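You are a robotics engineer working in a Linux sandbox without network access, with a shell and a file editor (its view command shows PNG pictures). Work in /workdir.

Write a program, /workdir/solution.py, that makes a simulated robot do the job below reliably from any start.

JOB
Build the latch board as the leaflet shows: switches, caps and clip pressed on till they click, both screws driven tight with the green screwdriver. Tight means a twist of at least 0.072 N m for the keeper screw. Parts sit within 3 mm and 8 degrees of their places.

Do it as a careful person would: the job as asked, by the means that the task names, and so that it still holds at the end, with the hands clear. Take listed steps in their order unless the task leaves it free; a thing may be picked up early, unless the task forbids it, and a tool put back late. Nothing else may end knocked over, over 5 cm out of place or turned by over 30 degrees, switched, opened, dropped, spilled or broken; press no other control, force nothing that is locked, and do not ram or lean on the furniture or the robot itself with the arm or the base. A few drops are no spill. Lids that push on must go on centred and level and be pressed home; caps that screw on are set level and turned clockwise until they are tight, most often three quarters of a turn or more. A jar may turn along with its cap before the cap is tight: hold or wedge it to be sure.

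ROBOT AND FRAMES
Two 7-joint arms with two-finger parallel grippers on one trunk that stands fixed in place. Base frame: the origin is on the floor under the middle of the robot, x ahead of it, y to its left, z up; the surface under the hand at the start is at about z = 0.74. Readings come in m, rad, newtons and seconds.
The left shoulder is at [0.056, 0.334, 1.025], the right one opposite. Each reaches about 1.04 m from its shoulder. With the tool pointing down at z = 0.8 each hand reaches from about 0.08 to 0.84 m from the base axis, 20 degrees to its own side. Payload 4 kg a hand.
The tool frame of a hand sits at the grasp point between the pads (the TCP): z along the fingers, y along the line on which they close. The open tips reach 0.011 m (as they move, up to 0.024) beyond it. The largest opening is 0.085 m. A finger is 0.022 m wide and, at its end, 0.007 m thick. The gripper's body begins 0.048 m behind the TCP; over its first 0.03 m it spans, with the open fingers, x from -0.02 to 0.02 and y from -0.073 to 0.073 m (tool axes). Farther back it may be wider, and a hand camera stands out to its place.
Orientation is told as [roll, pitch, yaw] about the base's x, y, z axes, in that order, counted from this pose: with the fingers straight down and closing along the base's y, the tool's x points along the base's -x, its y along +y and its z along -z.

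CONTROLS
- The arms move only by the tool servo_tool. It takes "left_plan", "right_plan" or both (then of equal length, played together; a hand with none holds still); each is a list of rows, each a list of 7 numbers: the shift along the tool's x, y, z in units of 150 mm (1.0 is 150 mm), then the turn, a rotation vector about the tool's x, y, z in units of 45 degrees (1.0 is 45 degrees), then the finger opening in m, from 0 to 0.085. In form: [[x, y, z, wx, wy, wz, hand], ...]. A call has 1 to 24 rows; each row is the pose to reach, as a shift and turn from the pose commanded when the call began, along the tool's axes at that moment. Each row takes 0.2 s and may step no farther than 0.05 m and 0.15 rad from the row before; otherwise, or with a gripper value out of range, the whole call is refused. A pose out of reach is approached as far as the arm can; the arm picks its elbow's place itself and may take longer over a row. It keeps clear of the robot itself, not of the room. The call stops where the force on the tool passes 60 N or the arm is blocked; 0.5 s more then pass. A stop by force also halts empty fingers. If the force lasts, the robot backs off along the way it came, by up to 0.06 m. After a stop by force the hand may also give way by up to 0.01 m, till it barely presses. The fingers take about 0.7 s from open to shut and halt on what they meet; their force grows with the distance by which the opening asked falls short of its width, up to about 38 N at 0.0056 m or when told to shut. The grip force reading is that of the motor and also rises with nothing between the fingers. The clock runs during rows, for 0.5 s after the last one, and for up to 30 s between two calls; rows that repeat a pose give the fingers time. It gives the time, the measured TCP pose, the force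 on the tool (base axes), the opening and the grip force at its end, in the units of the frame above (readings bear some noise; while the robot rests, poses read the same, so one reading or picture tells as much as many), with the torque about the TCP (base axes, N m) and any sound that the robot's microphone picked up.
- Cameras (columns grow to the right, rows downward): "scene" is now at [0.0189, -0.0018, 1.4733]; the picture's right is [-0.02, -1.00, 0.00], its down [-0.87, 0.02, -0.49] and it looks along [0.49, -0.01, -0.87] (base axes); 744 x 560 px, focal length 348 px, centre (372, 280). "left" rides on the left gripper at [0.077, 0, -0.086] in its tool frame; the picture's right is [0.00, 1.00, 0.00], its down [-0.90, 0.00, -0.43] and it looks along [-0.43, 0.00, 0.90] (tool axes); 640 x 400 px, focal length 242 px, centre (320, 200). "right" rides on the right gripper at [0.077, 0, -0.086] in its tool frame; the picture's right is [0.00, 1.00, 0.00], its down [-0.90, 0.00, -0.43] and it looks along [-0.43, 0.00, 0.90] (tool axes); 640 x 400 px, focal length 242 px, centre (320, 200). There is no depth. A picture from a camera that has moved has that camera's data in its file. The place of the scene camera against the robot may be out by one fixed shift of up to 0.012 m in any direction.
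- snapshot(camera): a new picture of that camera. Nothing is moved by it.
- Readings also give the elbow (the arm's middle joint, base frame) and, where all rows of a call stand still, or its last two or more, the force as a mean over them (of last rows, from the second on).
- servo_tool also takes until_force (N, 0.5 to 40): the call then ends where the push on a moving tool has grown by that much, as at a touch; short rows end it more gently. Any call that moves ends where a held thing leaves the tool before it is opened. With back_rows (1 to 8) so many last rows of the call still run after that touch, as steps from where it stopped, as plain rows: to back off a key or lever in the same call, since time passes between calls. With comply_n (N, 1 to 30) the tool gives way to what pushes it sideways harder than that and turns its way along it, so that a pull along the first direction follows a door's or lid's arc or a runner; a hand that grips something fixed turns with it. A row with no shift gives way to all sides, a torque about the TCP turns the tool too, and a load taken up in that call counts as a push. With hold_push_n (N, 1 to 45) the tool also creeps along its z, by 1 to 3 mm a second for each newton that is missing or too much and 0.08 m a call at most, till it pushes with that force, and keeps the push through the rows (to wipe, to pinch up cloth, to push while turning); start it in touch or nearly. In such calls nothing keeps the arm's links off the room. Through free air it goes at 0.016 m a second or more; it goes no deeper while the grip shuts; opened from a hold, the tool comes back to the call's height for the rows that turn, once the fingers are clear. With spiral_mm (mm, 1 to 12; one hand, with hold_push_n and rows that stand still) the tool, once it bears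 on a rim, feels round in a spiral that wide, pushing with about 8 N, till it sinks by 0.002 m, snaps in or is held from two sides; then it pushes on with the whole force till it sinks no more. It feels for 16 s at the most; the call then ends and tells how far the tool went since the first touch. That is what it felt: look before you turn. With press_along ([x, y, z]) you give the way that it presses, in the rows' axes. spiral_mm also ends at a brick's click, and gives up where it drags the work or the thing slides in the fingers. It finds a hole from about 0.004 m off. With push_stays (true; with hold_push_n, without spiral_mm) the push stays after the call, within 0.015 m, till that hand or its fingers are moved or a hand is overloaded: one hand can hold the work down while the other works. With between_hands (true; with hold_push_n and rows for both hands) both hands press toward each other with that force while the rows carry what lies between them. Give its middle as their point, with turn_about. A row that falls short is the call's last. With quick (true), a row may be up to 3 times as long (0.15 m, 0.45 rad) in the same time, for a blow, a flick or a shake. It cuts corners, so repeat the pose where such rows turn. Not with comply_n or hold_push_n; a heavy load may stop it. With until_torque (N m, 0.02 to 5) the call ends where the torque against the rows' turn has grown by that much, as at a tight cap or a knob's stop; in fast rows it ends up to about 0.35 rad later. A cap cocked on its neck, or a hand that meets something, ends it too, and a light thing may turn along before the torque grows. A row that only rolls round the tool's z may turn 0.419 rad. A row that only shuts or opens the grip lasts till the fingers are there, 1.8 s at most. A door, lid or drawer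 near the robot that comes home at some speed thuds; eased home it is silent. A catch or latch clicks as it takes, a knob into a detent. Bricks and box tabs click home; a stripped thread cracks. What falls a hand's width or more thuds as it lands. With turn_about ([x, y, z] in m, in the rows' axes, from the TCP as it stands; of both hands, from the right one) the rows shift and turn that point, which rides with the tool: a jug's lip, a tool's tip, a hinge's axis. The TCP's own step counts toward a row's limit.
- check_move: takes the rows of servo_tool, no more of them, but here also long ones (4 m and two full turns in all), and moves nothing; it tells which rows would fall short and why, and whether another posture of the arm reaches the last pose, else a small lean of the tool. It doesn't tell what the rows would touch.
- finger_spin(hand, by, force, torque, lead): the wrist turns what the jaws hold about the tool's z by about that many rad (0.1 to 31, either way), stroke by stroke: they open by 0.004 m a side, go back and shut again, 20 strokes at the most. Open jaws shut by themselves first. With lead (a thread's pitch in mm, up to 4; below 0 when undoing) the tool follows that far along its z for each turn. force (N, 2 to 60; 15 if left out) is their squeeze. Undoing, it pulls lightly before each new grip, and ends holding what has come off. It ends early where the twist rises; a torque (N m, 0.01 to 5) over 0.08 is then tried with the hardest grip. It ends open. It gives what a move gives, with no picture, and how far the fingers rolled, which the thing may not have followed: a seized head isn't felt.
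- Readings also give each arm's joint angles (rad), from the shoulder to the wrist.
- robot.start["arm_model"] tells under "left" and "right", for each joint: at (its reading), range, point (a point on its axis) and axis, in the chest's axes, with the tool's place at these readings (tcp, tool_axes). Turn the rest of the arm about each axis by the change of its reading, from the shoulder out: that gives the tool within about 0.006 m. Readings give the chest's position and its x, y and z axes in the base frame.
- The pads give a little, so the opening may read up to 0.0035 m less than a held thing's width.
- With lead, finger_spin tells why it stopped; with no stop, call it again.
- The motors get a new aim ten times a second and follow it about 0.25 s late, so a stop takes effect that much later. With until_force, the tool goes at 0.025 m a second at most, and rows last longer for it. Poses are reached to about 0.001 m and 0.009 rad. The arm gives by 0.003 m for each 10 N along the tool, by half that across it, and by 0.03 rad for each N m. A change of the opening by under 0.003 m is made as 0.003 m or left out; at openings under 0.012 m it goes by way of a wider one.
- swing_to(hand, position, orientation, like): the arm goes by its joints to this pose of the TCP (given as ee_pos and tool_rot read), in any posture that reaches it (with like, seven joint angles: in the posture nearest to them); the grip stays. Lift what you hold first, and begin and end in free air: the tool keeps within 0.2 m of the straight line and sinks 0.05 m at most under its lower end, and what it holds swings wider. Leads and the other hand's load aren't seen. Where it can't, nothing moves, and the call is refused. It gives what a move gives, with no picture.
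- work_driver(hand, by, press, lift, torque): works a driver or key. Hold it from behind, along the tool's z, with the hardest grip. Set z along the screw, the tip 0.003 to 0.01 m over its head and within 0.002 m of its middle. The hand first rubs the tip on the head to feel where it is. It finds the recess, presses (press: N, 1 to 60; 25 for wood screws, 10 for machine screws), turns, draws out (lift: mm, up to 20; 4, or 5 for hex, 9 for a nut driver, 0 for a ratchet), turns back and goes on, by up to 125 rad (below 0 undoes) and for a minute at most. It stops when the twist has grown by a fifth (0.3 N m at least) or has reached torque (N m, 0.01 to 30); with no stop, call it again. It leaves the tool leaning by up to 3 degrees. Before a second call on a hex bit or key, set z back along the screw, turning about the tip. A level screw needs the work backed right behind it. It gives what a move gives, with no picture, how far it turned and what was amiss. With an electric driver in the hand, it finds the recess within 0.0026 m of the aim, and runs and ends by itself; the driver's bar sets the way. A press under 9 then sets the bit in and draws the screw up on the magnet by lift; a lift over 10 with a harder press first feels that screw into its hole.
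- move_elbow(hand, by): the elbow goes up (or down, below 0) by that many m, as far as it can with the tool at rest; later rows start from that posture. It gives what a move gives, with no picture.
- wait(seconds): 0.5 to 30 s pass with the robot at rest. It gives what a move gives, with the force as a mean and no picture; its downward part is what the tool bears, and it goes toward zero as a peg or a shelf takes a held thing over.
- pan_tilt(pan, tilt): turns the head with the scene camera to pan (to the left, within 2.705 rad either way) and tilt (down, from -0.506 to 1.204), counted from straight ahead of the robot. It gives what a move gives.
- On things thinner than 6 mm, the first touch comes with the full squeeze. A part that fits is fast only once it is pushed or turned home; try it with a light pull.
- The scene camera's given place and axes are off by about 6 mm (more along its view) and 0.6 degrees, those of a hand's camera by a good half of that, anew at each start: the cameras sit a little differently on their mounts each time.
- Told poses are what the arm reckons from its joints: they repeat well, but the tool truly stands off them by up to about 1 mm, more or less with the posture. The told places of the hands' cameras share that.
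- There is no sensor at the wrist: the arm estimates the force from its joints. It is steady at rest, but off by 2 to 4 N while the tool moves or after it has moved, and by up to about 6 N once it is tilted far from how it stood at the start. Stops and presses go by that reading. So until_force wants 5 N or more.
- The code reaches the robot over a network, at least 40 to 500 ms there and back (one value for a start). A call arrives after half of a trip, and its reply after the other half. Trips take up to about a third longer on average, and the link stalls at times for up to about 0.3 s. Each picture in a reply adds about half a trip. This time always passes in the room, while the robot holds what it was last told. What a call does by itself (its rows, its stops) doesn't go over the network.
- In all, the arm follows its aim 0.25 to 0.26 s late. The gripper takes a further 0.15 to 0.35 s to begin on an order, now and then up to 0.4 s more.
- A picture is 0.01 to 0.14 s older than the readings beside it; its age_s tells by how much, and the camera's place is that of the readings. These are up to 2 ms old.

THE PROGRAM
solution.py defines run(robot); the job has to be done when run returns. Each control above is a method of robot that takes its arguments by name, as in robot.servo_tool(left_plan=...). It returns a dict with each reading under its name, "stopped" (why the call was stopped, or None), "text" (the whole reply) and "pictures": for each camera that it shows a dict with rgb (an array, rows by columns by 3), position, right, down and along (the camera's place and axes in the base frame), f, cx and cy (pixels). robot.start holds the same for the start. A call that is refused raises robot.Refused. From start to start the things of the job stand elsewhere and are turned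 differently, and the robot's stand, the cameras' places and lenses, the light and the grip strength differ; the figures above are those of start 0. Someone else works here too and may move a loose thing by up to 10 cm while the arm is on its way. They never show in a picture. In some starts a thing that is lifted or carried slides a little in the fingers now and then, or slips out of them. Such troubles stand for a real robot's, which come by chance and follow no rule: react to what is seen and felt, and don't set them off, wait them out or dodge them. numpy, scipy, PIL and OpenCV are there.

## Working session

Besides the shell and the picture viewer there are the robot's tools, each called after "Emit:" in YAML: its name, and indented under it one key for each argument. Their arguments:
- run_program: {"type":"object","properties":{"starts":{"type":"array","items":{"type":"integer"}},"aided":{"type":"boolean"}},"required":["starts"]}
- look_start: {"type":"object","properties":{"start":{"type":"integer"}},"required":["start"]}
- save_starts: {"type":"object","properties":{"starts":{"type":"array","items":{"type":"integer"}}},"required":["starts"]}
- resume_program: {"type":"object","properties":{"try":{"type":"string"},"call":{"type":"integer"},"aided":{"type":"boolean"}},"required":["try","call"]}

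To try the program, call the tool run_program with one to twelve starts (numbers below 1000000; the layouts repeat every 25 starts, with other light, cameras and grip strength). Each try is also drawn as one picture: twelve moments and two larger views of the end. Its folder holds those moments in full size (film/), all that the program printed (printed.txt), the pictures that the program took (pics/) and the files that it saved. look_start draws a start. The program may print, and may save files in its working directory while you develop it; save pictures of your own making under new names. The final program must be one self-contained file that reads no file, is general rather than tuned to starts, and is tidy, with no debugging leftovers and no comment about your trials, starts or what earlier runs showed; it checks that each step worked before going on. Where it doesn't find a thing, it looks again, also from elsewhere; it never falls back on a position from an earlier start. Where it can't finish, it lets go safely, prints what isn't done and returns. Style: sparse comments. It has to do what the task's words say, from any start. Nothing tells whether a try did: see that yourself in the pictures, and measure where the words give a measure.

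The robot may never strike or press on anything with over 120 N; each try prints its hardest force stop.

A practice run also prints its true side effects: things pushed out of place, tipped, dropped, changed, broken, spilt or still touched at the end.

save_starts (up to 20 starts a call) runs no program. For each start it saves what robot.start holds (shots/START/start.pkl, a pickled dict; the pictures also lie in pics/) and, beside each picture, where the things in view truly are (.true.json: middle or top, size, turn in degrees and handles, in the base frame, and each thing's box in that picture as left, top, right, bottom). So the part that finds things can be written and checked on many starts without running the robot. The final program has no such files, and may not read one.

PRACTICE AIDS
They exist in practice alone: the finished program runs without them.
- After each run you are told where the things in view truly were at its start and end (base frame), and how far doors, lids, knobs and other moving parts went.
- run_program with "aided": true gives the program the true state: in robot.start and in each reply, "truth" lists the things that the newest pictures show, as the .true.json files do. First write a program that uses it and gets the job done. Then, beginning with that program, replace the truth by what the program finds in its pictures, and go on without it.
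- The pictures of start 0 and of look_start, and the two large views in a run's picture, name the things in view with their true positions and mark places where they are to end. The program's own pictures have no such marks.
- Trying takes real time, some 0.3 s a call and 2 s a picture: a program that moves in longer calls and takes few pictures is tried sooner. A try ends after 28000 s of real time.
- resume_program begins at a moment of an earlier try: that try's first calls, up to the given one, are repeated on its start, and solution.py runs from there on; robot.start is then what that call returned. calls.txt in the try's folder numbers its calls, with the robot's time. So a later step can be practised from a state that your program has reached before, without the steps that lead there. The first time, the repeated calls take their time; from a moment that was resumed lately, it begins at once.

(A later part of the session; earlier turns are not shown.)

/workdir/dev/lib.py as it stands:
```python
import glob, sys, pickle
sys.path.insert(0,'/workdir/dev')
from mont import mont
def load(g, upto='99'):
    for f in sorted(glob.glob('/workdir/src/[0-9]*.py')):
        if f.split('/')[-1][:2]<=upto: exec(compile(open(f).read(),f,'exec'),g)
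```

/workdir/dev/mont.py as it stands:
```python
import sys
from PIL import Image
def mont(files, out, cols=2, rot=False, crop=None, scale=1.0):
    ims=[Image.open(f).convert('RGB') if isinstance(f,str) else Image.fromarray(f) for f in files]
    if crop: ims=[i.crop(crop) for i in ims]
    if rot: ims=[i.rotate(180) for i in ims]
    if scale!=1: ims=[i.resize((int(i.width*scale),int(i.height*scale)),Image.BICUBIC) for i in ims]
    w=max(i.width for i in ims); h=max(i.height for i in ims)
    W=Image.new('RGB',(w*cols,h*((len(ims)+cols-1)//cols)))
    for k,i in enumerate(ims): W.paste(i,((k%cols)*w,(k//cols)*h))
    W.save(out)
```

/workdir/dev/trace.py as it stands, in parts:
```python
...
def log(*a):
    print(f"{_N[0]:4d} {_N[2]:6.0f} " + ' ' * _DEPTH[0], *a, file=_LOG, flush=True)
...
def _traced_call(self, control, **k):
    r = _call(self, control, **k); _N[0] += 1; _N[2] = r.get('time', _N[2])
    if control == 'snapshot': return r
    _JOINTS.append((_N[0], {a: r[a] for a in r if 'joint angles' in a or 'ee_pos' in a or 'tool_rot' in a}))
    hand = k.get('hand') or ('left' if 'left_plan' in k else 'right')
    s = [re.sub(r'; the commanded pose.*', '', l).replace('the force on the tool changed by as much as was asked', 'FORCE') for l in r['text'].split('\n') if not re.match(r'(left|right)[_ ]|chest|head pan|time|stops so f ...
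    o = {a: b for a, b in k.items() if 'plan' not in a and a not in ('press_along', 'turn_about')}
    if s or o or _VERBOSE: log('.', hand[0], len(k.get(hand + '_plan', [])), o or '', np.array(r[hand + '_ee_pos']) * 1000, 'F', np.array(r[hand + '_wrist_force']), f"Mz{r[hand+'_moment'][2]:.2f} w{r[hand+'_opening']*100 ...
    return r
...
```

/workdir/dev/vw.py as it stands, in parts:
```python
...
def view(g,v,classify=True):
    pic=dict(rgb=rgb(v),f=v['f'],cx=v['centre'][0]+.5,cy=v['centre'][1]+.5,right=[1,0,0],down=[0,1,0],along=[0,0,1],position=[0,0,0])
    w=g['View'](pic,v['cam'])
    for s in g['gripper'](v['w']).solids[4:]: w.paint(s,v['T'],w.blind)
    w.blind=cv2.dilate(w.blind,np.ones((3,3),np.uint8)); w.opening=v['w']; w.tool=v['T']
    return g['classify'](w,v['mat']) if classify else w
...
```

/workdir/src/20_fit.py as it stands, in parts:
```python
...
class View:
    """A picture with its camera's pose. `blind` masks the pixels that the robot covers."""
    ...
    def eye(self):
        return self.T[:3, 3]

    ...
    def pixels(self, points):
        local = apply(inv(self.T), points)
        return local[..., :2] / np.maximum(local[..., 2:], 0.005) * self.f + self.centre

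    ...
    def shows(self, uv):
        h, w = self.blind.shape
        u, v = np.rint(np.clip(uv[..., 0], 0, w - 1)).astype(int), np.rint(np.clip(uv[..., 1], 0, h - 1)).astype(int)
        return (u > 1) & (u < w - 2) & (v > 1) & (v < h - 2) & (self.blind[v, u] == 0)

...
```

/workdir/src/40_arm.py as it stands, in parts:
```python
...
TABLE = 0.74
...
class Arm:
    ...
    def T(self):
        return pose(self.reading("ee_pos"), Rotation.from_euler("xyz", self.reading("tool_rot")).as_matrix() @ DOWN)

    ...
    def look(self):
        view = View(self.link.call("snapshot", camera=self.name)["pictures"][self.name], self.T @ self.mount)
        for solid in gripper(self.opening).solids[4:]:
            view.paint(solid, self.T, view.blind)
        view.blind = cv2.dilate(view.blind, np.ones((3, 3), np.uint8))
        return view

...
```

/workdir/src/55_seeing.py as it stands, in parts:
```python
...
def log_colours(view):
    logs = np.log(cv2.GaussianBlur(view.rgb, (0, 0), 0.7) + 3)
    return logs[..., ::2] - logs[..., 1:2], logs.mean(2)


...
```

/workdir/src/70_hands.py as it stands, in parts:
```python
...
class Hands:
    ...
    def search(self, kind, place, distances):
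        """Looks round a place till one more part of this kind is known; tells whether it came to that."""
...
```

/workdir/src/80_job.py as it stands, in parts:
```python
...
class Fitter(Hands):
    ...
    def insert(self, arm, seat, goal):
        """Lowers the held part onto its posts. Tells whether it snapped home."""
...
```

```bash
cd /workdir && grep -h -o "the [a-z ]* \(leant\|struck\|hit\|touched\|brushed\)[^|]*" runs/0[12]*/log.txt | sort | uniq -c; grep -l "leant" runs/*/log.txt; python - <<'E'
import pickle,numpy as np
np.set_printoptions(precision=2,suppress=True,linewidth=200)
J=pickle.load(open('runs/024_start7/joints.pkl','rb'))
for n,r in J:
    if 345<=n<=382: print(n,np.array(r['right_joint angles']),np.array(r['right_ee_pos']),np.array(r['right_tool_rot']))
E
grep -h "regroup\|arm was\|blocked" runs/024*/log.txt runs/021*/log.txt | cut -c1-230
```

```text
      1 the right upper arm leant on something, up to 121 N 
      1 the right upper arm leant on something, up to 25 N
      1 the right upper arm leant on something, up to 25 N 
      1 the right upper arm leant on something, up to 28 N 
      1 the right upper arm leant on something, up to 29 N 
      1 the right upper arm leant on something, up to 32 N
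      1 the right upper arm leant on something, up to 35 N 
      1 the right upper arm leant on something, up to 42 N 
      1 the right upper arm leant on something, up to 6 N
      1 the right upper arm leant on something, up to 71 N 
      2 the right upper arm leant on something, up to 8 N
runs/020_start0/log.txt
runs/020_start2/log.txt
runs/024_start4/log.txt
runs/024_start7/log.txt
346 [-1.52  0.55 -1.55  2.07  0.61  1.15  1.78] [ 0.33 -0.45  0.95] [-0.    0.   -1.04]
347 [-1.52  0.55 -1.55  2.07  0.61  1.15  1.78] [ 0.33 -0.45  0.95] [-0.    0.   -1.04]
348 [-1.52  0.55 -1.55  2.07  0.61  1.15  1.78] [ 0.33 -0.45  0.95] [-0.    0.   -1.04]
349 [-1.52  0.55 -1.55  2.07  0.61  1.15  1.78] [ 0.33 -0.45  0.95] [-0.    0.   -1.04]
350 [-1.52  0.55 -1.55  2.07  0.61  1.15  1.78] [ 0.33 -0.45  0.95] [-0.    0.   -1.04]
352 [-1.52  0.55 -1.55  2.07  0.61  1.15  1.78] [ 0.33 -0.45  0.95] [-0.    0.   -1.04]
353 [-1.52  0.55 -1.55  2.07  0.61  1.15  1.78] [ 0.33 -0.45  0.95] [-0.    0.   -1.04]
354 [-1.52  0.55 -1.55  2.07  0.61  1.15  1.78] [ 0.33 -0.45  0.95] [-0.    0.   -1.04]
355 [-1.52  0.55 -1.55  2.07  0.61  1.15  1.78] [ 0.33 -0.45  0.95] [-0.    0.   -1.04]
356 [-1.52  0.55 -1.55  2.07  0.61  1.15  1.78] [ 0.33 -0.45  0.95] [-0.    0.   -1.04]
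357 [-1.52  0.55 -1.55  2.07  0.61  1.15  1.78] [ 0.33 -0.45  0.95] [-0.    0.   -1.04]
358 [-1.52  0.55 -1.55  2.07  0.61  1.15  1.78] [ 0.33 -0.45  0.95] [-0.    0.   -1.04]
360 [-1.52  0.55 -1.55  2.07  0.61  1.15  1.78] [ 0.33 -0.45  0.95] [-0.    0.   -1.04]
361 [-0.2   1.15 -0.94  1.01  0.86  1.34  1.52] [ 0.69 -0.24  0.82] [-0.    0.   -1.05]
363 [ 0.05  1.18 -0.56  0.75  0.53  1.33 -0.48] [ 0.72 -0.19  0.81] [ 0.   -0.01  3.09]
365 [ 0.08  1.29 -0.54  0.58  0.52  1.37 -0.43] [ 0.74 -0.19  0.77] [-0.01 -0.02  3.07]
366 [ 0.08  1.29 -0.54  0.59  0.52  1.35 -0.44] [ 0.74 -0.19  0.76] [ 0.   -0.02  3.07]
367 [ 0.08  1.29 -0.54  0.59  0.52  1.35 -0.44] [ 0.74 -0.19  0.77] [ 0.   -0.02  3.07]
368 [ 0.09  1.24 -0.53  0.54  0.5   1.45 -0.42] [ 0.74 -0.19  0.81] [ 0.   -0.02  3.07]
369 [-0.41  1.83 -1.51  0.73  0.23  1.19  1.75] [ 0.72 -0.09  0.8 ] [-0.01  1.4  -1.59]
371 [-0.4   1.83 -1.51  0.71  0.23  1.2   1.74] [ 0.72 -0.09  0.8 ] [-0.14  1.39 -1.72]
372 [-0.39  1.85 -1.51  0.69  0.23  1.21  1.75] [ 0.72 -0.09  0.79] [-0.14  1.39 -1.72]
373 [-0.4   1.85 -1.51  0.71  0.23  1.2   1.75] [ 0.72 -0.09  0.79] [-0.15  1.4  -1.74]
374 [-0.39  1.85 -1.51  0.68  0.23  1.22  1.76] [ 0.72 -0.09  0.79] [-0.14  1.4  -1.71]
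375 [-0.38  1.85 -1.5   0.67  0.23  1.22  1.75] [ 0.72 -0.09  0.78] [-0.17  1.39 -1.75]
376 [-0.41  1.81 -1.53  0.74  0.25  1.19  1.69] [ 0.72 -0.09  0.82] [-0.16  1.39 -1.74]
378 [-0.79  1.44 -1.35  1.42  0.43  0.96  1.52] [ 0.6  -0.2   0.86] [ 0.2   0.95 -1.33]
379 [-0.79  1.44 -1.35  1.42  0.43  0.96  1.52] [ 0.6  -0.2   0.86] [ 0.2   0.95 -1.33]
380 [-0.79  1.42 -1.36  1.44  0.43  0.96  1.51] [ 0.59 -0.2   0.86] [ 0.2   0.96 -1.32]
381 [-0.46  0.39 -0.76  1.57  0.28  1.29  2.8 ] [ 0.48 -0.3   1.02] [-0.  0.  0.]
382 [-0.86  0.12 -0.47  2.09  0.07  0.94  2.44] [ 0.33 -0.45  0.95] [ 0.01  0.   -1.04]
   1      3   regroup  L
 489    941     . r 8  [ 342.4 -417.2  951.1] F [ 1.3 -2.   0.9] Mz-0.09 w55.1 the right upper arm leant on something, up to 121 N | stopped in row 5 (right hand): the arm was blocked (upper arm on something outside)
 489    941     regroup  R
 810   1758      . r 19  [ 347.  -428.   948.3] F [-0.6 -1.1  0.6] Mz-0.09 w85.3 the right upper arm leant on something, up to 28 N | stopped in row 17 (right hand): the arm was blocked (upper arm on something outside)
 810   1758      regroup  R
 378    748     . r 18  [ 601.9 -200.5  857.7] F [ 3.5  1.9 -0.6] Mz0.35 w14.7 the right upper arm leant on something, up to 25 N | stopped in row 7 (right hand): the arm was blocked
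 378    748     regroup  R
 380    750      . r 3  [ 594.6 -196.4  864.5] F [4.  1.2 0.3] Mz0.49 w14.7 the right upper arm leant on something, up to 29 N | stopped in row 2 (right hand): the arm was blocked
  50     83     regroup  L
  56    103     regroup  L
  62    127     regroup  L
  74    159    regroup  L
  81    182     regroup  L
  86    198     regroup  L
  91    208     regroup  L
```

```bash
cd /workdir && grep -n "leant" runs/020*/log.txt | cut -c1-220; cat > dev/fk.py <<'E'
import pickle,numpy as np
from scipy.spatial.transform import Rotation as Ro
S=pickle.load(open('/workdir/shots/0/start.pkl','rb'))
def fk(name,q):
    m=S['arm_model'][name]; T=np.eye(4); pts=[]
    for k in range(7):
        p,a=np.array(m['point'][k]),np.array(m['axis'][k]); pts.append((T@np.r_[p,1])[:3]+S['chest position'])
        R=Ro.from_rotvec(a*(q[k]-m['at'][k])).as_matrix(); M=np.eye(4); M[:3,:3]=R; M[:3,3]=p-R@p; T=T@M
    return np.array(pts+[(T@np.r_[m['tcp'],1])[:3]+S['chest position']])
E
python - <<'E'
import sys; sys.path.insert(0,'dev')
from fk import *
import glob,re
np.set_printoptions(precision=2,suppress=True,linewidth=200)
for run in ('020_start0','020_start2','024_start4','024_start7'):
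    J=dict(pickle.load(open(f'runs/{run}/joints.pkl','rb')))
    for l in open(f'runs/{run}/log.txt'):
        if 'leant' in l:
            n=int(l.split()[0]); q=J[n]['right_joint angles']; P=fk('right',q); print(run,n,np.array(q),'elbow',P[3],'wrist',P[5],re.search('up to \d+ N',l)[0])
E
ls runs/024_start4/ runs/024_start4/film | head -40
```

```text
runs/020_start0/log.txt:383: 374    726     . r 18  [628.3 -90.9 836.4] F [ 1.1  1.4 -5.3] Mz0.12 w14.9 the right upper arm leant on something, up to 42 N | stopped in row 5 (right hand): the arm was blocked (upper arm o
runs/020_start0/log.txt:385: 375    727      . r 1  [627.9 -89.6 848.9] F [ 1.   1.2 -6.4] Mz0.12 w14.9 the right upper arm leant on something, up to 32 N
runs/020_start0/log.txt:386: 376    728      . r 4  [611.5 -78.5 856.8] F [ 0.  -0.4 -5.8] Mz0.13 w14.9 the right upper arm leant on something, up to 71 N | stopped in row 2 (right hand): the arm was blocked (upper arm o
runs/020_start0/log.txt:387: 377    733      . r 0 {'hand': 'right', 'position': [0.48, -0.3, 1.02], 'orientation': [0, 0, 0], 'like': [-0.024, 0.572, -0.703, 1.314, 0.361, 1.381, 2.475]} [ 480.2 -300.5 1019.9] F [ 0.7 -
runs/020_start2/log.txt:342: 336    583     . r 18  [ 563.  -165.4  858.8] F [-1.1  0.8  3.1] Mz-0.05 w14.7 the right upper arm leant on something, up to 35 N | stopped in row 7 (right hand): the arm was blocked
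runs/020_start2/log.txt:344: 337    584      . r 1  [ 564.  -165.5  858.8] F [-1.2  0.8  3. ] Mz0.04 w14.7 the right upper arm leant on something, up to 8 N
runs/024_start4/:
calls.txt
film
film.png
joints.pkl
log.txt
pics
printed.txt
solution.py
views.pkl

runs/024_start4/film:
00_0s.png
01_48s.png
02_125s.png
03_199s.png
04_390s.png
05_603s.png
06_838s.png
07_1056s.png
08_1440s.png
09_1777s.png
10_2308s.png
11_2471s.png<stdin>:9: SyntaxWarning: invalid escape sequence '\d'
Traceback (most recent call last):
  File "<stdin>", line 6, in <module>
FileNotFoundError: [Errno 2] No such file or directory: 'runs/020_start0/joints.pkl'
```

```bash
cd /workdir && python - <<'E'
import sys; sys.path.insert(0,'dev')
from fk import *
import glob,re
np.set_printoptions(precision=2,suppress=True,linewidth=200)
for run in ('024_start4','024_start7'):
    J=dict(pickle.load(open(f'runs/{run}/joints.pkl','rb')))
    for l in open(f'runs/{run}/log.txt'):
        if 'leant' in l:
            n=int(l.split()[0]); q=J[n]['right_joint angles']; P=fk('right',q); print(run,n,np.array(q),'elbow',P[3],'wrist',P[5],re.search(r'up to \d+ N',l)[0])
print(fk('right',S['right_joint angles']))
E
sed -n '/^ 482 /,/^ 492 /p' runs/024_start4/log.txt | cut -c1-200; python - <<'E'
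import sys; sys.path.insert(0,'/workdir/dev')
from mont import mont
import cv2
from PIL import Image
import numpy as np
ims=[np.array(Image.open(f).convert('RGB')) for f in ('/workdir/runs/024_start4/film/06_838s.png','/workdir/runs/024_start4/film/09_1777s.png')]
print(ims[0].shape); mont(ims,'/tmp/a.png',2,crop=None,scale=1)
E
```

```text
024_start4 489 [-1.4   0.76 -1.73  2.06  0.75  1.29  1.22] elbow [ 0.1  -0.61  1.33] wrist [ 0.34 -0.43  1.26] up to 121 N
024_start4 810 [-1.37  0.76 -1.71  2.06  0.79  1.32  1.29] elbow [ 0.11 -0.61  1.33] wrist [ 0.35 -0.43  1.26] up to 28 N
024_start7 378 [-0.79  1.44 -1.35  1.42  0.43  0.96  1.52] elbow [ 0.35 -0.63  1.09] wrist [ 0.6  -0.46  1.03] up to 25 N
024_start7 379 [-0.79  1.44 -1.35  1.42  0.43  0.96  1.52] elbow [ 0.35 -0.63  1.09] wrist [ 0.6  -0.46  1.03] up to 8 N
024_start7 380 [-0.79  1.42 -1.36  1.44  0.43  0.96  1.51] elbow [ 0.35 -0.63  1.09] wrist [ 0.6  -0.45  1.04] up to 29 N
024_start7 381 [-0.46  0.39 -0.76  1.57  0.28  1.29  2.8 ] elbow [ 0.2  -0.41  1.42] wrist [ 0.48 -0.3   1.33] up to 6 N
[[ 0.06 -0.33  0.9 ]
 [ 0.06 -0.34  1.02]
 [ 0.17 -0.34  1.2 ]
 [ 0.28 -0.34  1.38]
 [ 0.44 -0.21  1.34]
 [ 0.52 -0.15  1.32]
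 [ 0.52 -0.15  1.16]
 [ 0.52 -0.14  1.02]]
 482    924     = measure_driver found 0.539 tip [  0.    3.4 158.6] d[-0.3  3.6  0.9] r[-1.2  0.1  0. ]
 487    933     . l 9  [479.8  34.4 925.8] F [-0.2 -1.   0.8] Mz0.03 w0.0 stopped in row 8 (left hand): the held thing left the tool
 487    933    !! true_up Dropped the screwdriver slipped out
 487    933   !! fetch_driver Dropped the screwdriver slipped out
 487    933  !! drive Dropped the screwdriver slipped out
 487    933  recover  the screwdriver slipped out
 487    933   search  screwdriver [481.1  -3.4 740. ] (0.26 0.2 0.26)
 487    933    inspect  [481.1  -3.4 740. ] 0.26 ()
 489    941     . r 8  [ 342.4 -417.2  951.1] F [ 1.3 -2.   0.9] Mz-0.09 w55.1 the right upper arm leant on something, up to 121 N | stopped in row 5 (right hand): the arm was blocked (upper arm on so
 489    941     regroup  R
 492    948      . r 0 {'hand': 'right', 'position': [0.48, -0.3, 1.02], 'orientation': [0, 0, 0], 'like': [-0.2, 0.45, -0.75, 1.45, 0.3, 1.45, 2.55]} [ 480.4 -300.1 1020.2] F [ 0.7 -2.4  2. ] Mz-0.11
(400, 640, 3)
```

View /tmp/a.png

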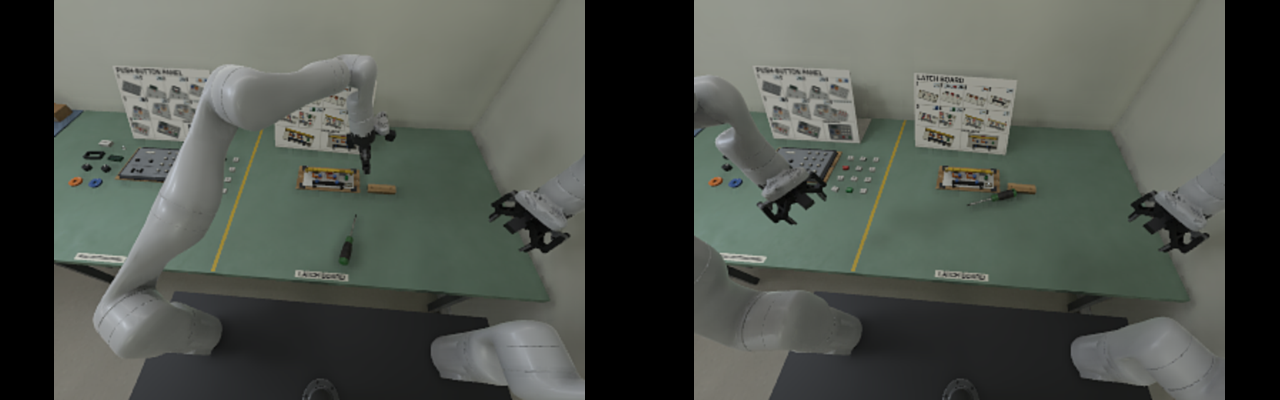

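```bash
cd /workdir && ls shots; cat > /tmp/t4.py <<'E'
import sys; sys.path.insert(0,'/workdir/dev')
from lib import load
load(globals())
from fk import *
import json
from mont import mont
ims=[]
for k in (0,1,2,3,4,5,6,7,8,9,10,11):
    try: s=pickle.load(open(f'/workdir/shots/{k}/start.pkl','rb'))
    except Exception: continue
    p=s['pictures']['scene']; v=View(p)
    tr=json.load(open(__import__('glob').glob(f'/workdir/shots/{k}/pics/*scene.true.json')[0]))
    tr=tr if isinstance(tr,list) else tr.get('things',tr)
    b=[t for t in tr if 'board' in t['name'] and 'latch' in t['name']]
    ys,xs=np.meshgrid(np.arange(0.3,-0.9,-0.003),np.arange(1.1,0.1,-0.003))
    uv=v.pixels(np.dstack([xs,ys,np.full(xs.shape,TABLE)])).astype(np.float32)
    im=cv2.remap(v.rgb,uv[...,0],uv[...,1],cv2.INTER_LINEAR).astype('u1')
    for y in (-0.5,-0.6,-0.7): im[::4,int((0.3-y)/0.003)]=(255,0,0)
    c=b[0]['centre'] if b else None
    cv2.putText(im,f"{k} {c}",(5,15),0,0.45,(255,255,0)); ims.append(im)
mont(ims,'/tmp/a.png',4,crop=None,scale=1)
E
python /tmp/t4.py
```

```text
0
1
10
11
2
3
4
5
6
7
8
9
```

View /tmp/a.png

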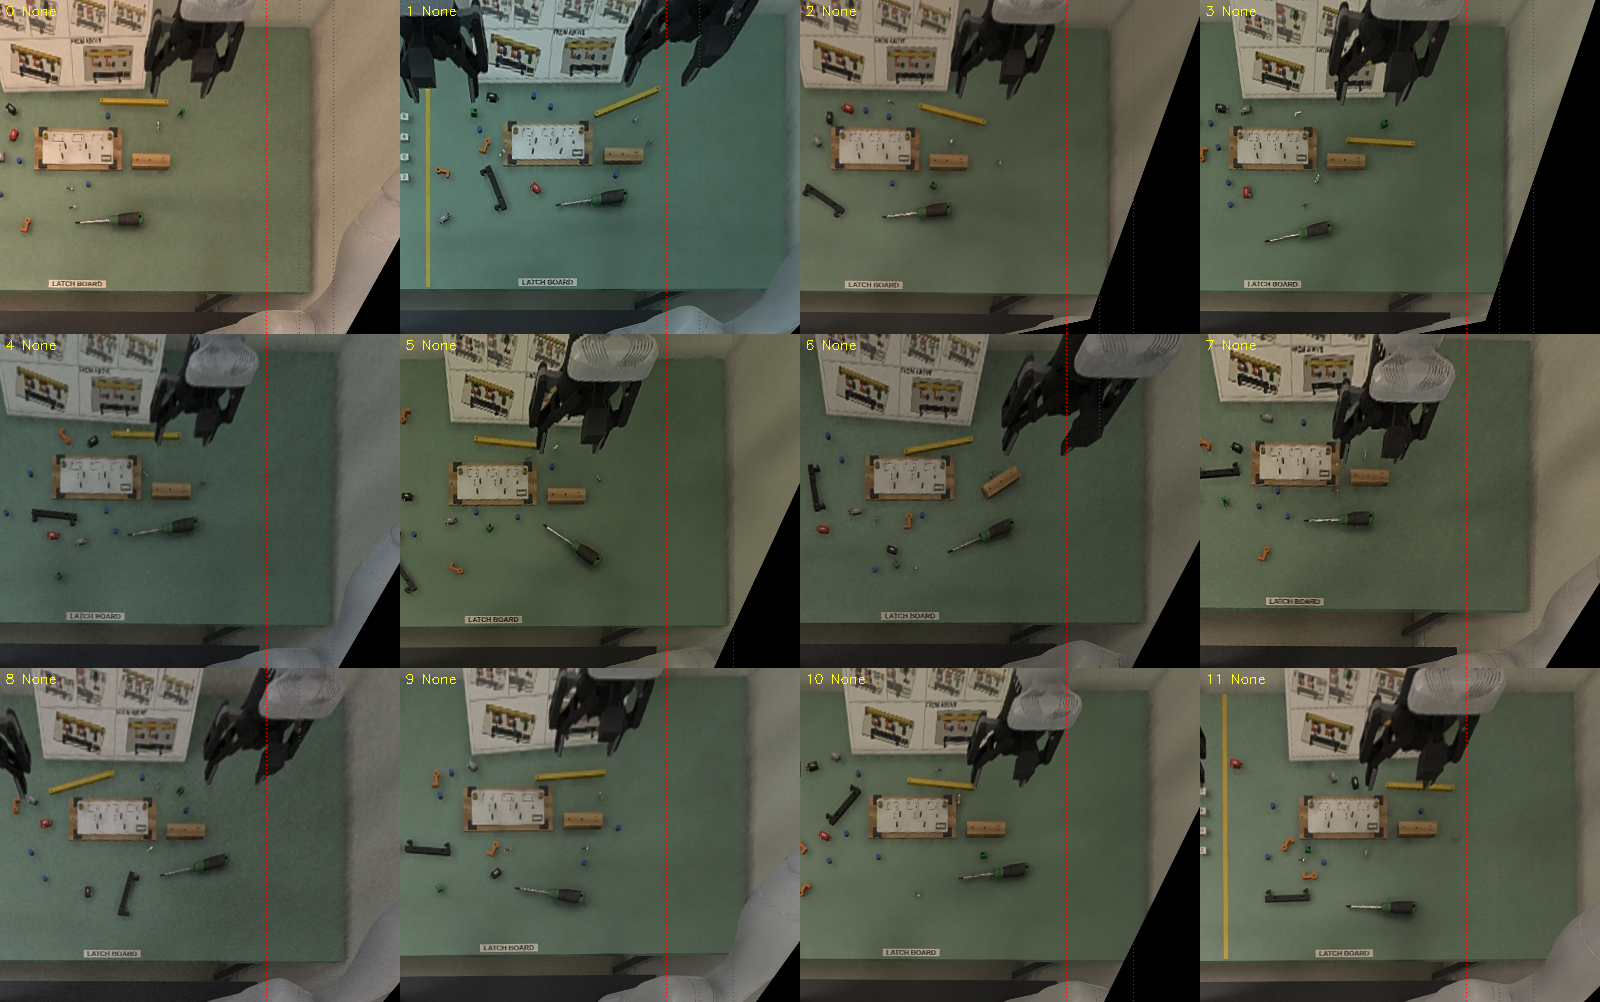

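```bash
cd /workdir && cat > /tmp/t5.py <<'E'
import sys,glob; sys.path.insert(0,'/workdir/dev')
from fk import *
import cv2
np.set_printoptions(precision=2,suppress=True,linewidth=200)
def unit(v): return v/np.linalg.norm(v)
def sw(P,side):
    s,e,w=P[1],P[3],P[5]; u=unit(w-s); up=unit(np.array([0,0,1])-u*u[2]); out=side*np.cross(up,u); b=e-s
    return np.degrees(np.arctan2(b@out,b@up))
rows=[]
for run in glob.glob('/workdir/runs/02[14]*'):
    try: J=pickle.load(open(run+'/joints.pkl','rb'))
    except Exception: continue
    last=None
    for n,r in J:
        q=np.array(r['right_joint angles'])
        if last is not None and np.abs(q-last).max()<0.15: continue
        last=q; P=fk('right',q); rows.append((run[-10:],n,sw(P,-1),P[3],P[5],P[7],q))
print(len(rows))
ey=np.array([r[3][1] for r in rows]); print(np.percentile(ey,[0,1,5,10,25,50]))
print('swivel',np.percentile([r[2] for r in rows],[0,5,25,50,75,95,100]))
for r in [r for r in rows if r[0]=='024_start7'][:60]: print(r[1],f"sw{r[2]:.0f} e",r[3],'w',r[4],'t',r[5],r[6])
E
python /tmp/t5.py
```

```text
625
[-0.63 -0.58 -0.52 -0.46 -0.39 -0.32]
swivel [-37.74 -17.28   3.16  16.15  31.74  50.86  92.68]
1 sw1 e [ 0.09 -0.36  1.44] w [ 0.33 -0.45  1.26] t [ 0.33 -0.45  0.95] [-0.58  0.1  -0.17  2.1   0.02  0.95  2.5 ]
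23 sw10 e [ 0.18 -0.39  1.42] w [ 0.41 -0.36  1.21] t [ 0.41 -0.36  0.9 ] [-0.45  0.33 -0.46  2.02  0.2   0.83  3.02]
33 sw20 e [ 0.29 -0.43  1.36] w [ 0.56 -0.36  1.21] t [ 0.56 -0.36  0.9 ] [-0.38  0.65 -0.53  1.52  0.36  1.07  2.91]
35 sw23 e [ 0.36 -0.42  1.3 ] w [ 0.66 -0.36  1.21] t [ 0.7  -0.36  0.9 ] [-0.27  0.87 -0.5   1.09  0.42  1.14  2.94]
37 sw23 e [ 0.39 -0.28  1.28] w [ 0.66 -0.12  1.21] t [ 0.7  -0.12  0.9 ] [ 0.16  0.94 -0.46  0.92  0.45  1.24  2.59]
39 sw20 e [ 0.34 -0.3   1.34] w [ 0.56 -0.12  1.21] t [ 0.56 -0.12  0.9 ] [ 0.12  0.73 -0.5   1.35  0.36  1.15  2.48]
41 sw16 e [ 0.25 -0.31  1.4 ] w [ 0.41 -0.12  1.21] t [ 0.41 -0.12  0.9 ] [ 0.13  0.47 -0.57  1.84  0.31  0.92  2.3 ]
43 sw2 e [ 0.09 -0.36  1.44] w [ 0.33 -0.45  1.26] t [ 0.33 -0.45  0.95] [-0.61  0.11 -0.21  2.09  0.03  0.95  2.48]
85 sw23 e [ 0.46 -0.28  1.14] w [ 0.71 -0.15  0.99] t [0.81 0.05 0.78] [ 0.14  1.31 -0.39  0.81 -0.48  0.61  1.52]
87 sw21 e [ 0.46 -0.24  1.1 ] w [ 0.73 -0.11  0.99] t [0.82 0.09 0.78] [ 0.24  1.4  -0.34  0.56 -0.45  0.72  1.41]
92 sw29 e [ 0.44 -0.33  1.21] w [ 0.6  -0.16  1.  ] t [ 0.45 -0.01  0.77] [ 0.02  1.13 -0.54  1.38 -0.24  1.06  2.15]
97 sw-34 e [ 0.11 -0.01  1.29] w [0.35 0.09 1.11] t [0.41 0.03 0.82] [ 1.44  0.87  0.81  1.61 -0.38  0.89 -1.24]
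104 sw12 e [ 0.44 -0.26  1.18] w [ 0.72 -0.15  1.08] t [ 0.72 -0.05  0.79] [ 0.2   1.19 -0.19  0.73 -0.17  1.14  1.37]
118 sw2 e [ 0.09 -0.36  1.44] w [ 0.33 -0.45  1.26] t [ 0.33 -0.45  0.95] [-0.6   0.11 -0.19  2.1   0.02  0.94  2.49]
218 sw-7 e [ 0.41 -0.18  1.21] w [ 0.69 -0.08  1.1 ] t [ 0.75 -0.04  0.8 ] [ 0.43  1.11  0.16  0.8  -0.22  0.98  0.24]
220 sw-9 e [ 0.39 -0.16  1.22] w [ 0.66 -0.07  1.07] t [ 0.78 -0.02  0.79] [ 0.5   1.09  0.21  0.97 -0.25  0.67  0.09]
222 sw-10 e [ 0.41 -0.15  1.17] w [ 0.69 -0.05  1.05] t [ 0.81 -0.    0.77] [ 0.48  1.23  0.22  0.73 -0.25  0.77  0.05]
226 sw-35 e [ 0.29 -0.02  1.19] w [0.57 0.08 1.08] t [ 0.66 -0.01  0.8 ] [ 0.94  1.15  0.71  0.98 -0.24  1.05 -1.31]
235 sw8 e [ 0.08 -0.39  1.44] w [ 0.33 -0.45  1.26] t [ 0.33 -0.45  0.95] [-1.1   0.15 -0.76  2.08  0.13  0.96  2.36]
243 sw28 e [ 0.35 -0.11  1.23] w [0.43 0.16 1.08] t [0.57 0.22 0.81] [ 0.68  1.06 -0.54  1.16  1.11  0.78  1.95]
250 sw63 e [ 0.47 -0.41  1.06] w [ 0.66 -0.19  0.93] t [ 0.47 -0.    0.77] [-0.18  1.51 -1.06  1.13  0.18  1.29  1.91]
255 sw-8 e [ 0.24 -0.11  1.33] w [0.42 0.04 1.12] t [0.43 0.03 0.81] [ 0.92  0.74  0.21  1.57 -0.14  0.84 -1.32]
262 sw22 e [ 0.44 -0.24  1.19] w [ 0.69 -0.08  1.09] t [ 0.69 -0.05  0.79] [ 0.26  1.18 -0.39  0.75  0.3   1.21  1.06]
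272 sw-2 e [ 0.42 -0.35  1.24] w [ 0.71 -0.37  1.1 ] t [ 0.76 -0.27  0.82] [-0.04  1.04  0.07  0.97 -0.5   1.05 -1.28]
273 sw-5 e [ 0.43 -0.36  1.23] w [ 0.71 -0.41  1.1 ] t [ 0.76 -0.29  0.82] [-0.08  1.06  0.12  0.94 -0.6   1.07 -1.6 ]
279 sw1 e [ 0.41 -0.26  1.25] w [ 0.66 -0.2   1.07] t [ 0.66 -0.07  0.79] [ 0.21  1.01  0.01  1.17 -0.55  0.95 -1.45]
285 sw-13 e [ 0.38 -0.15  1.23] w [ 0.66 -0.07  1.12] t [ 0.66 -0.06  0.81] [ 0.51  1.06  0.28  0.9  -0.28  1.21 -1.84]
295 sw12 e [ 0.4  -0.36  1.27] w [ 0.65 -0.3   1.09] t [ 0.75 -0.27  0.8 ] [-0.07  0.95 -0.23  1.26  0.15  0.6   0.17]
299 sw12 e [ 0.43 -0.34  1.22] w [ 0.7  -0.28  1.06] t [ 0.8  -0.25  0.77] [-0.02  1.1  -0.21  1.    0.15  0.72  0.17]
303 sw33 e [ 0.46 -0.25  1.14] w [ 0.72 -0.09  1.08] t [0.72 0.01 0.79] [ 0.22  1.29 -0.56  0.57  0.22  1.2   1.16]
310 sw-6 e [ 0.36 -0.2   1.28] w [ 0.62 -0.12  1.12] t [ 0.63 -0.08  0.82] [ 0.43  0.91  0.15  1.21 -0.28  0.97 -1.76]
311 sw-11 e [ 0.35 -0.18  1.29] w [ 0.61 -0.13  1.11] t [ 0.62 -0.1   0.81] [ 0.49  0.89  0.27  1.28 -0.35  0.94 -2.11]
317 sw80 e [ 0.46 -0.45  1.  ] w [ 0.63 -0.2   0.93] t [0.71 0.08 0.82] [-0.28  1.64 -1.33  1.24  0.34  0.33  1.06]
318 sw93 e [ 0.45 -0.44  0.93] w [ 0.64 -0.19  0.88] t [0.72 0.1  0.8 ] [-0.25  1.81 -1.49  1.17  0.47  0.37  1.37]
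338 sw7 e [ 0.34 -0.16  1.29] w [0.51 0.01 1.08] t [0.47 0.01 0.77] [ 0.57  0.89 -0.13  1.41  0.04  0.93 -0.68]
343 sw40 e [ 0.06 -0.55  1.39] w [ 0.33 -0.45  1.26] t [ 0.33 -0.45  0.95] [-1.52  0.55 -1.55  2.07  0.61  1.15  1.78]
361 sw49 e [ 0.43 -0.42  1.2 ] w [ 0.69 -0.24  1.13] t [ 0.69 -0.24  0.82] [-0.2   1.15 -0.94  1.01  0.86  1.34  1.52]
363 sw31 e [ 0.45 -0.32  1.19] w [ 0.72 -0.19  1.12] t [ 0.72 -0.19  0.81] [ 0.05  1.18 -0.56  0.75  0.53  1.33 -0.48]
365 sw32 e [ 0.46 -0.31  1.14] w [ 0.75 -0.19  1.08] t [ 0.74 -0.19  0.77] [ 0.08  1.29 -0.54  0.58  0.52  1.37 -0.43]
369 sw92 e [ 0.43 -0.5   0.92] w [ 0.72 -0.4   0.86] t [ 0.72 -0.09  0.8 ] [-0.41  1.83 -1.51  0.73  0.23  1.19  1.75]
378 sw76 e [ 0.35 -0.63  1.09] w [ 0.6  -0.46  1.03] t [ 0.6  -0.2   0.86] [-0.79  1.44 -1.35  1.42  0.43  0.96  1.52]
381 sw19 e [ 0.2  -0.41  1.42] w [ 0.48 -0.3   1.33] t [ 0.48 -0.3   1.02] [-0.46  0.39 -0.76  1.57  0.28  1.29  2.8 ]
382 sw4 e [ 0.09 -0.37  1.44] w [ 0.33 -0.45  1.26] t [ 0.33 -0.45  0.95] [-0.86  0.12 -0.47  2.09  0.07  0.94  2.44]
386 sw4 e [ 0.33 -0.2   1.32] w [ 0.53 -0.08  1.11] t [ 0.53 -0.14  0.81] [ 0.45  0.8  -0.07  1.5   0.28  0.97  0.92]
392 sw7 e [ 0.28 -0.28  1.38] w [ 0.53 -0.15  1.22] t [ 0.53 -0.15  0.91] [ 0.26  0.58 -0.17  1.51  0.11  1.06  1.12]
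394 sw4 e [ 0.33 -0.2   1.32] w [ 0.52 -0.07  1.11] t [ 0.52 -0.13  0.81] [ 0.47  0.78 -0.07  1.52  0.29  0.95  0.92]
401 sw5 e [ 0.31 -0.31  1.36] w [ 0.48 -0.25  1.1 ] t [ 0.48 -0.02  0.89] [ 0.12  0.65 -0.12  1.89 -1.18  0.82 -0.57]
409 sw4 e [ 0.32 -0.35  1.35] w [ 0.48 -0.32  1.08] t [ 0.48 -0.07  0.9 ] [-0.04  0.67 -0.09  1.94 -1.2   0.97 -0.64]
418 sw3 e [ 0.11 -0.37  1.44] w [ 0.35 -0.44  1.25] t [ 0.35 -0.39  0.94] [-0.54  0.16 -0.21  2.07 -0.12  0.97  1.95]
419 sw2 e [ 0.09 -0.36  1.44] w [ 0.33 -0.45  1.26] t [ 0.33 -0.45  0.95] [-0.62  0.11 -0.22  2.09  0.03  0.95  2.48]
490 sw3 e [ 0.26 -0.33  1.4 ] w [ 0.46 -0.31  1.15] t [ 0.46 -0.12  0.91] [ 0.    0.49 -0.07  1.96 -0.88  0.87 -0.44]
491 sw2 e [ 0.29 -0.32  1.37] w [ 0.48 -0.28  1.12] t [ 0.48 -0.06  0.9 ] [ 0.08  0.59 -0.05  1.91 -1.07  0.88 -0.87]
501 sw10 e [ 0.34 -0.26  1.34] w [ 0.53 -0.13  1.13] t [ 0.53 -0.12  0.82] [ 0.26  0.74 -0.23  1.58  0.18  0.82  0.9 ]
507 sw3 e [ 0.09 -0.37  1.44] w [ 0.33 -0.45  1.26] t [ 0.33 -0.45  0.95] [-0.79  0.12 -0.4   2.08  0.06  0.95  2.46]
519 sw20 e [ 0.32 -0.25  1.35] w [ 0.5  -0.03  1.22] t [ 0.5  -0.03  0.91] [ 0.31  0.7  -0.5   1.38  0.34  1.15  1.25]
521 sw3 e [ 0.09 -0.36  1.44] w [ 0.33 -0.45  1.26] t [ 0.33 -0.45  0.95] [-0.79  0.11 -0.4   2.1   0.06  0.94  2.45]
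531 sw11 e [ 0.25 -0.38  1.4 ] w [ 0.48 -0.31  1.2 ] t [ 0.48 -0.09  0.98] [-0.22  0.49 -0.38  1.82 -0.79  0.93  0.39]
534 sw14 e [ 0.29 -0.36  1.37] w [ 0.48 -0.25  1.15] t [ 0.48 -0.04  0.93] [-0.11  0.59 -0.42  1.86 -0.85  0.72  0.43]
540 sw40 e [ 0.33 -0.47  1.32] w [ 0.48 -0.25  1.15] t [ 0.48 -0.04  0.93] [-0.45  0.81 -1.01  1.85 -0.14  0.52  1.5 ]
542 sw19 e [ 0.3  -0.38  1.37] w [ 0.48 -0.25  1.15] t [ 0.48 -0.04  0.93] [-0.2   0.62 -0.56  1.85 -0.72  0.66  0.5 ]
```

```bash
cd /workdir && cat runs/02[014]*/log.txt | grep -E "^ *[0-9]+ +[0-9]+ +\. " | sed -E 's/.* w-?[0-9.]+ //' | tr '|' '\n' | sed -E 's/[0-9]+(\.[0-9]+)?/N/g; s/(left|right)/X/g; s/^ +//; s/ +$//' | sort | uniq -c | sort -rn | head -30 | cut -c1-200
cat > /tmp/t4.py <<'E'
import sys; sys.path.insert(0,'/workdir/dev')
from lib import load
load(globals())
def table_end(view, side):
    colour = log_colours(view)[0]
    x, y = np.meshgrid(np.arange(0.35, 0.95, 0.01), np.arange(0.3, 0.85, 0.005))
    uv = view.pixels(np.dstack([x, side * y, np.full(x.shape, TABLE)])).astype(np.float32)
    seen = cv2.remap(colour, uv[..., 0], uv[..., 1], cv2.INTER_NEAREST)
    u, v = np.rint(view.pixels(np.array([(x, y, TABLE) for x in np.arange(0.32, 0.55, 0.01) for y in np.arange(-0.3, 0.3, 0.01)]))).astype(int).T
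    mat = np.median(colour[v, u], 0)
    green = (np.linalg.norm(seen - mat, axis=2) < 0.1) & view.shows(uv)
    print(np.round(green.mean(1)[::-4][:14],1), end=' ')
    return y[green.mean(1) > 0.25].max(initial=0.3)
for k in range(12):
    s=pickle.load(open(f'/workdir/shots/{k}/start.pkl','rb')); v=View(s['pictures']['scene'])
    print(k, round(table_end(v,-1),3)); 
    if k<3: print('   L',round(table_end(v,1),3))
E
python /tmp/t4.py
```

```text
    468 stopped in row N (X hand): FORCE
    467 
     88 stopped in row N (X hand): the torque grew by the amount asked
     80 heard: snap
     35 stopped in row N (X hand): it sank and bears again, or is held from two sides
     12 the X upper arm leant on something, up to N N
     12 the X tool went since the first touch: [-N, -N, -N]
      8 the X tool went since the first touch: [-N, N, N]
      7 stopped in row N (X hand): the held thing X the tool
      6 the X tool went since the first touch: [N, N, -N]
      5 the X tool went since the first touch: [-N, N, -N]
      4 the X tool went since the first touch: [-N, -N, N]
      4 stopped in row N (X hand): the arm was blocked (upper arm on something outside)
      3 stopped in row N (X hand): the arm was blocked
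      1 the X tool went since the first touch: [N, -N, -N]Traceback (most recent call last):
  File "/tmp/t4.py", line 15, in <module>
    s=pickle.load(open(f'/workdir/shots/{k}/start.pkl','rb')); v=View(s['pictures']['scene'])
      ^^^^^^
NameError: name 'pickle' is not defined. Did you forget to import 'pickle'?
```

```bash
cd /workdir && sed -i 's/^import sys;/import sys,pickle;/' /tmp/t4.py; sed -i 's/print(np.round(green.mean(1)\[::-4\]\[:14\],1), end=. .)/print(np.round(green.mean(1)[::-5][:14],1), end=" ")/' /tmp/t4.py; python /tmp/t4.py
```

```text
[0. 0. 0. 0. 0. 0. 0. 0. 0. 1. 1. 1. 1. 1.] 0 0.625
[0.4 0.5 0.5 0.5 0.5 0.5 0.5 0.5 0.8 0.7 0.6 1.  0.8 0.9]    L 0.845
[1.  1.  1.  1.  1.  1.  1.  1.  1.  0.9 0.9 0.9 1.  1. ] 1 0.845
[0.4 0.4 0.7 0.4 0.5 0.5 0.5 0.5 0.5 0.5 0.5 0.5 0.5 0.5]    L 0.845
[0. 0. 0. 0. 0. 0. 0. 0. 0. 1. 1. 1. 1. 1.] 2 0.62
[0.5 0.5 0.5 0.5 0.5 0.5 0.4 0.6 0.8 0.5 0.8 0.7 0.9 0.8]    L 0.845
[0. 0. 0. 0. 0. 0. 0. 0. 0. 0. 1. 1. 1. 1.] 3 0.61
[0.  0.  0.  0.  0.  0.  0.6 1.  1.  1.  1.  1.  1.  1. ] 4 0.695
[0. 0. 0. 0. 0. 0. 0. 1. 1. 1. 1. 1. 1. 1.] 5 0.675
[0.  0.  0.  0.  0.  1.  1.  1.  0.9 0.9 0.8 0.8 0.8 0.8] 6 0.73
[0. 0. 0. 0. 0. 0. 0. 1. 1. 1. 1. 1. 1. 1.] 7 0.685
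[0.  0.  0.  0.  0.  1.  1.  1.  1.  0.9 0.9 0.9 0.8 0.8] 8 0.73
[0. 0. 0. 0. 0. 1. 1. 1. 1. 1. 1. 1. 1. 1.] 9 0.735
[0. 0. 0. 0. 0. 1. 1. 1. 1. 1. 1. 1. 1. 1.] 10 0.735
[0. 1. 1. 1. 1. 1. 1. 1. 1. 1. 1. 1. 1. 1.] 11 0.825
```

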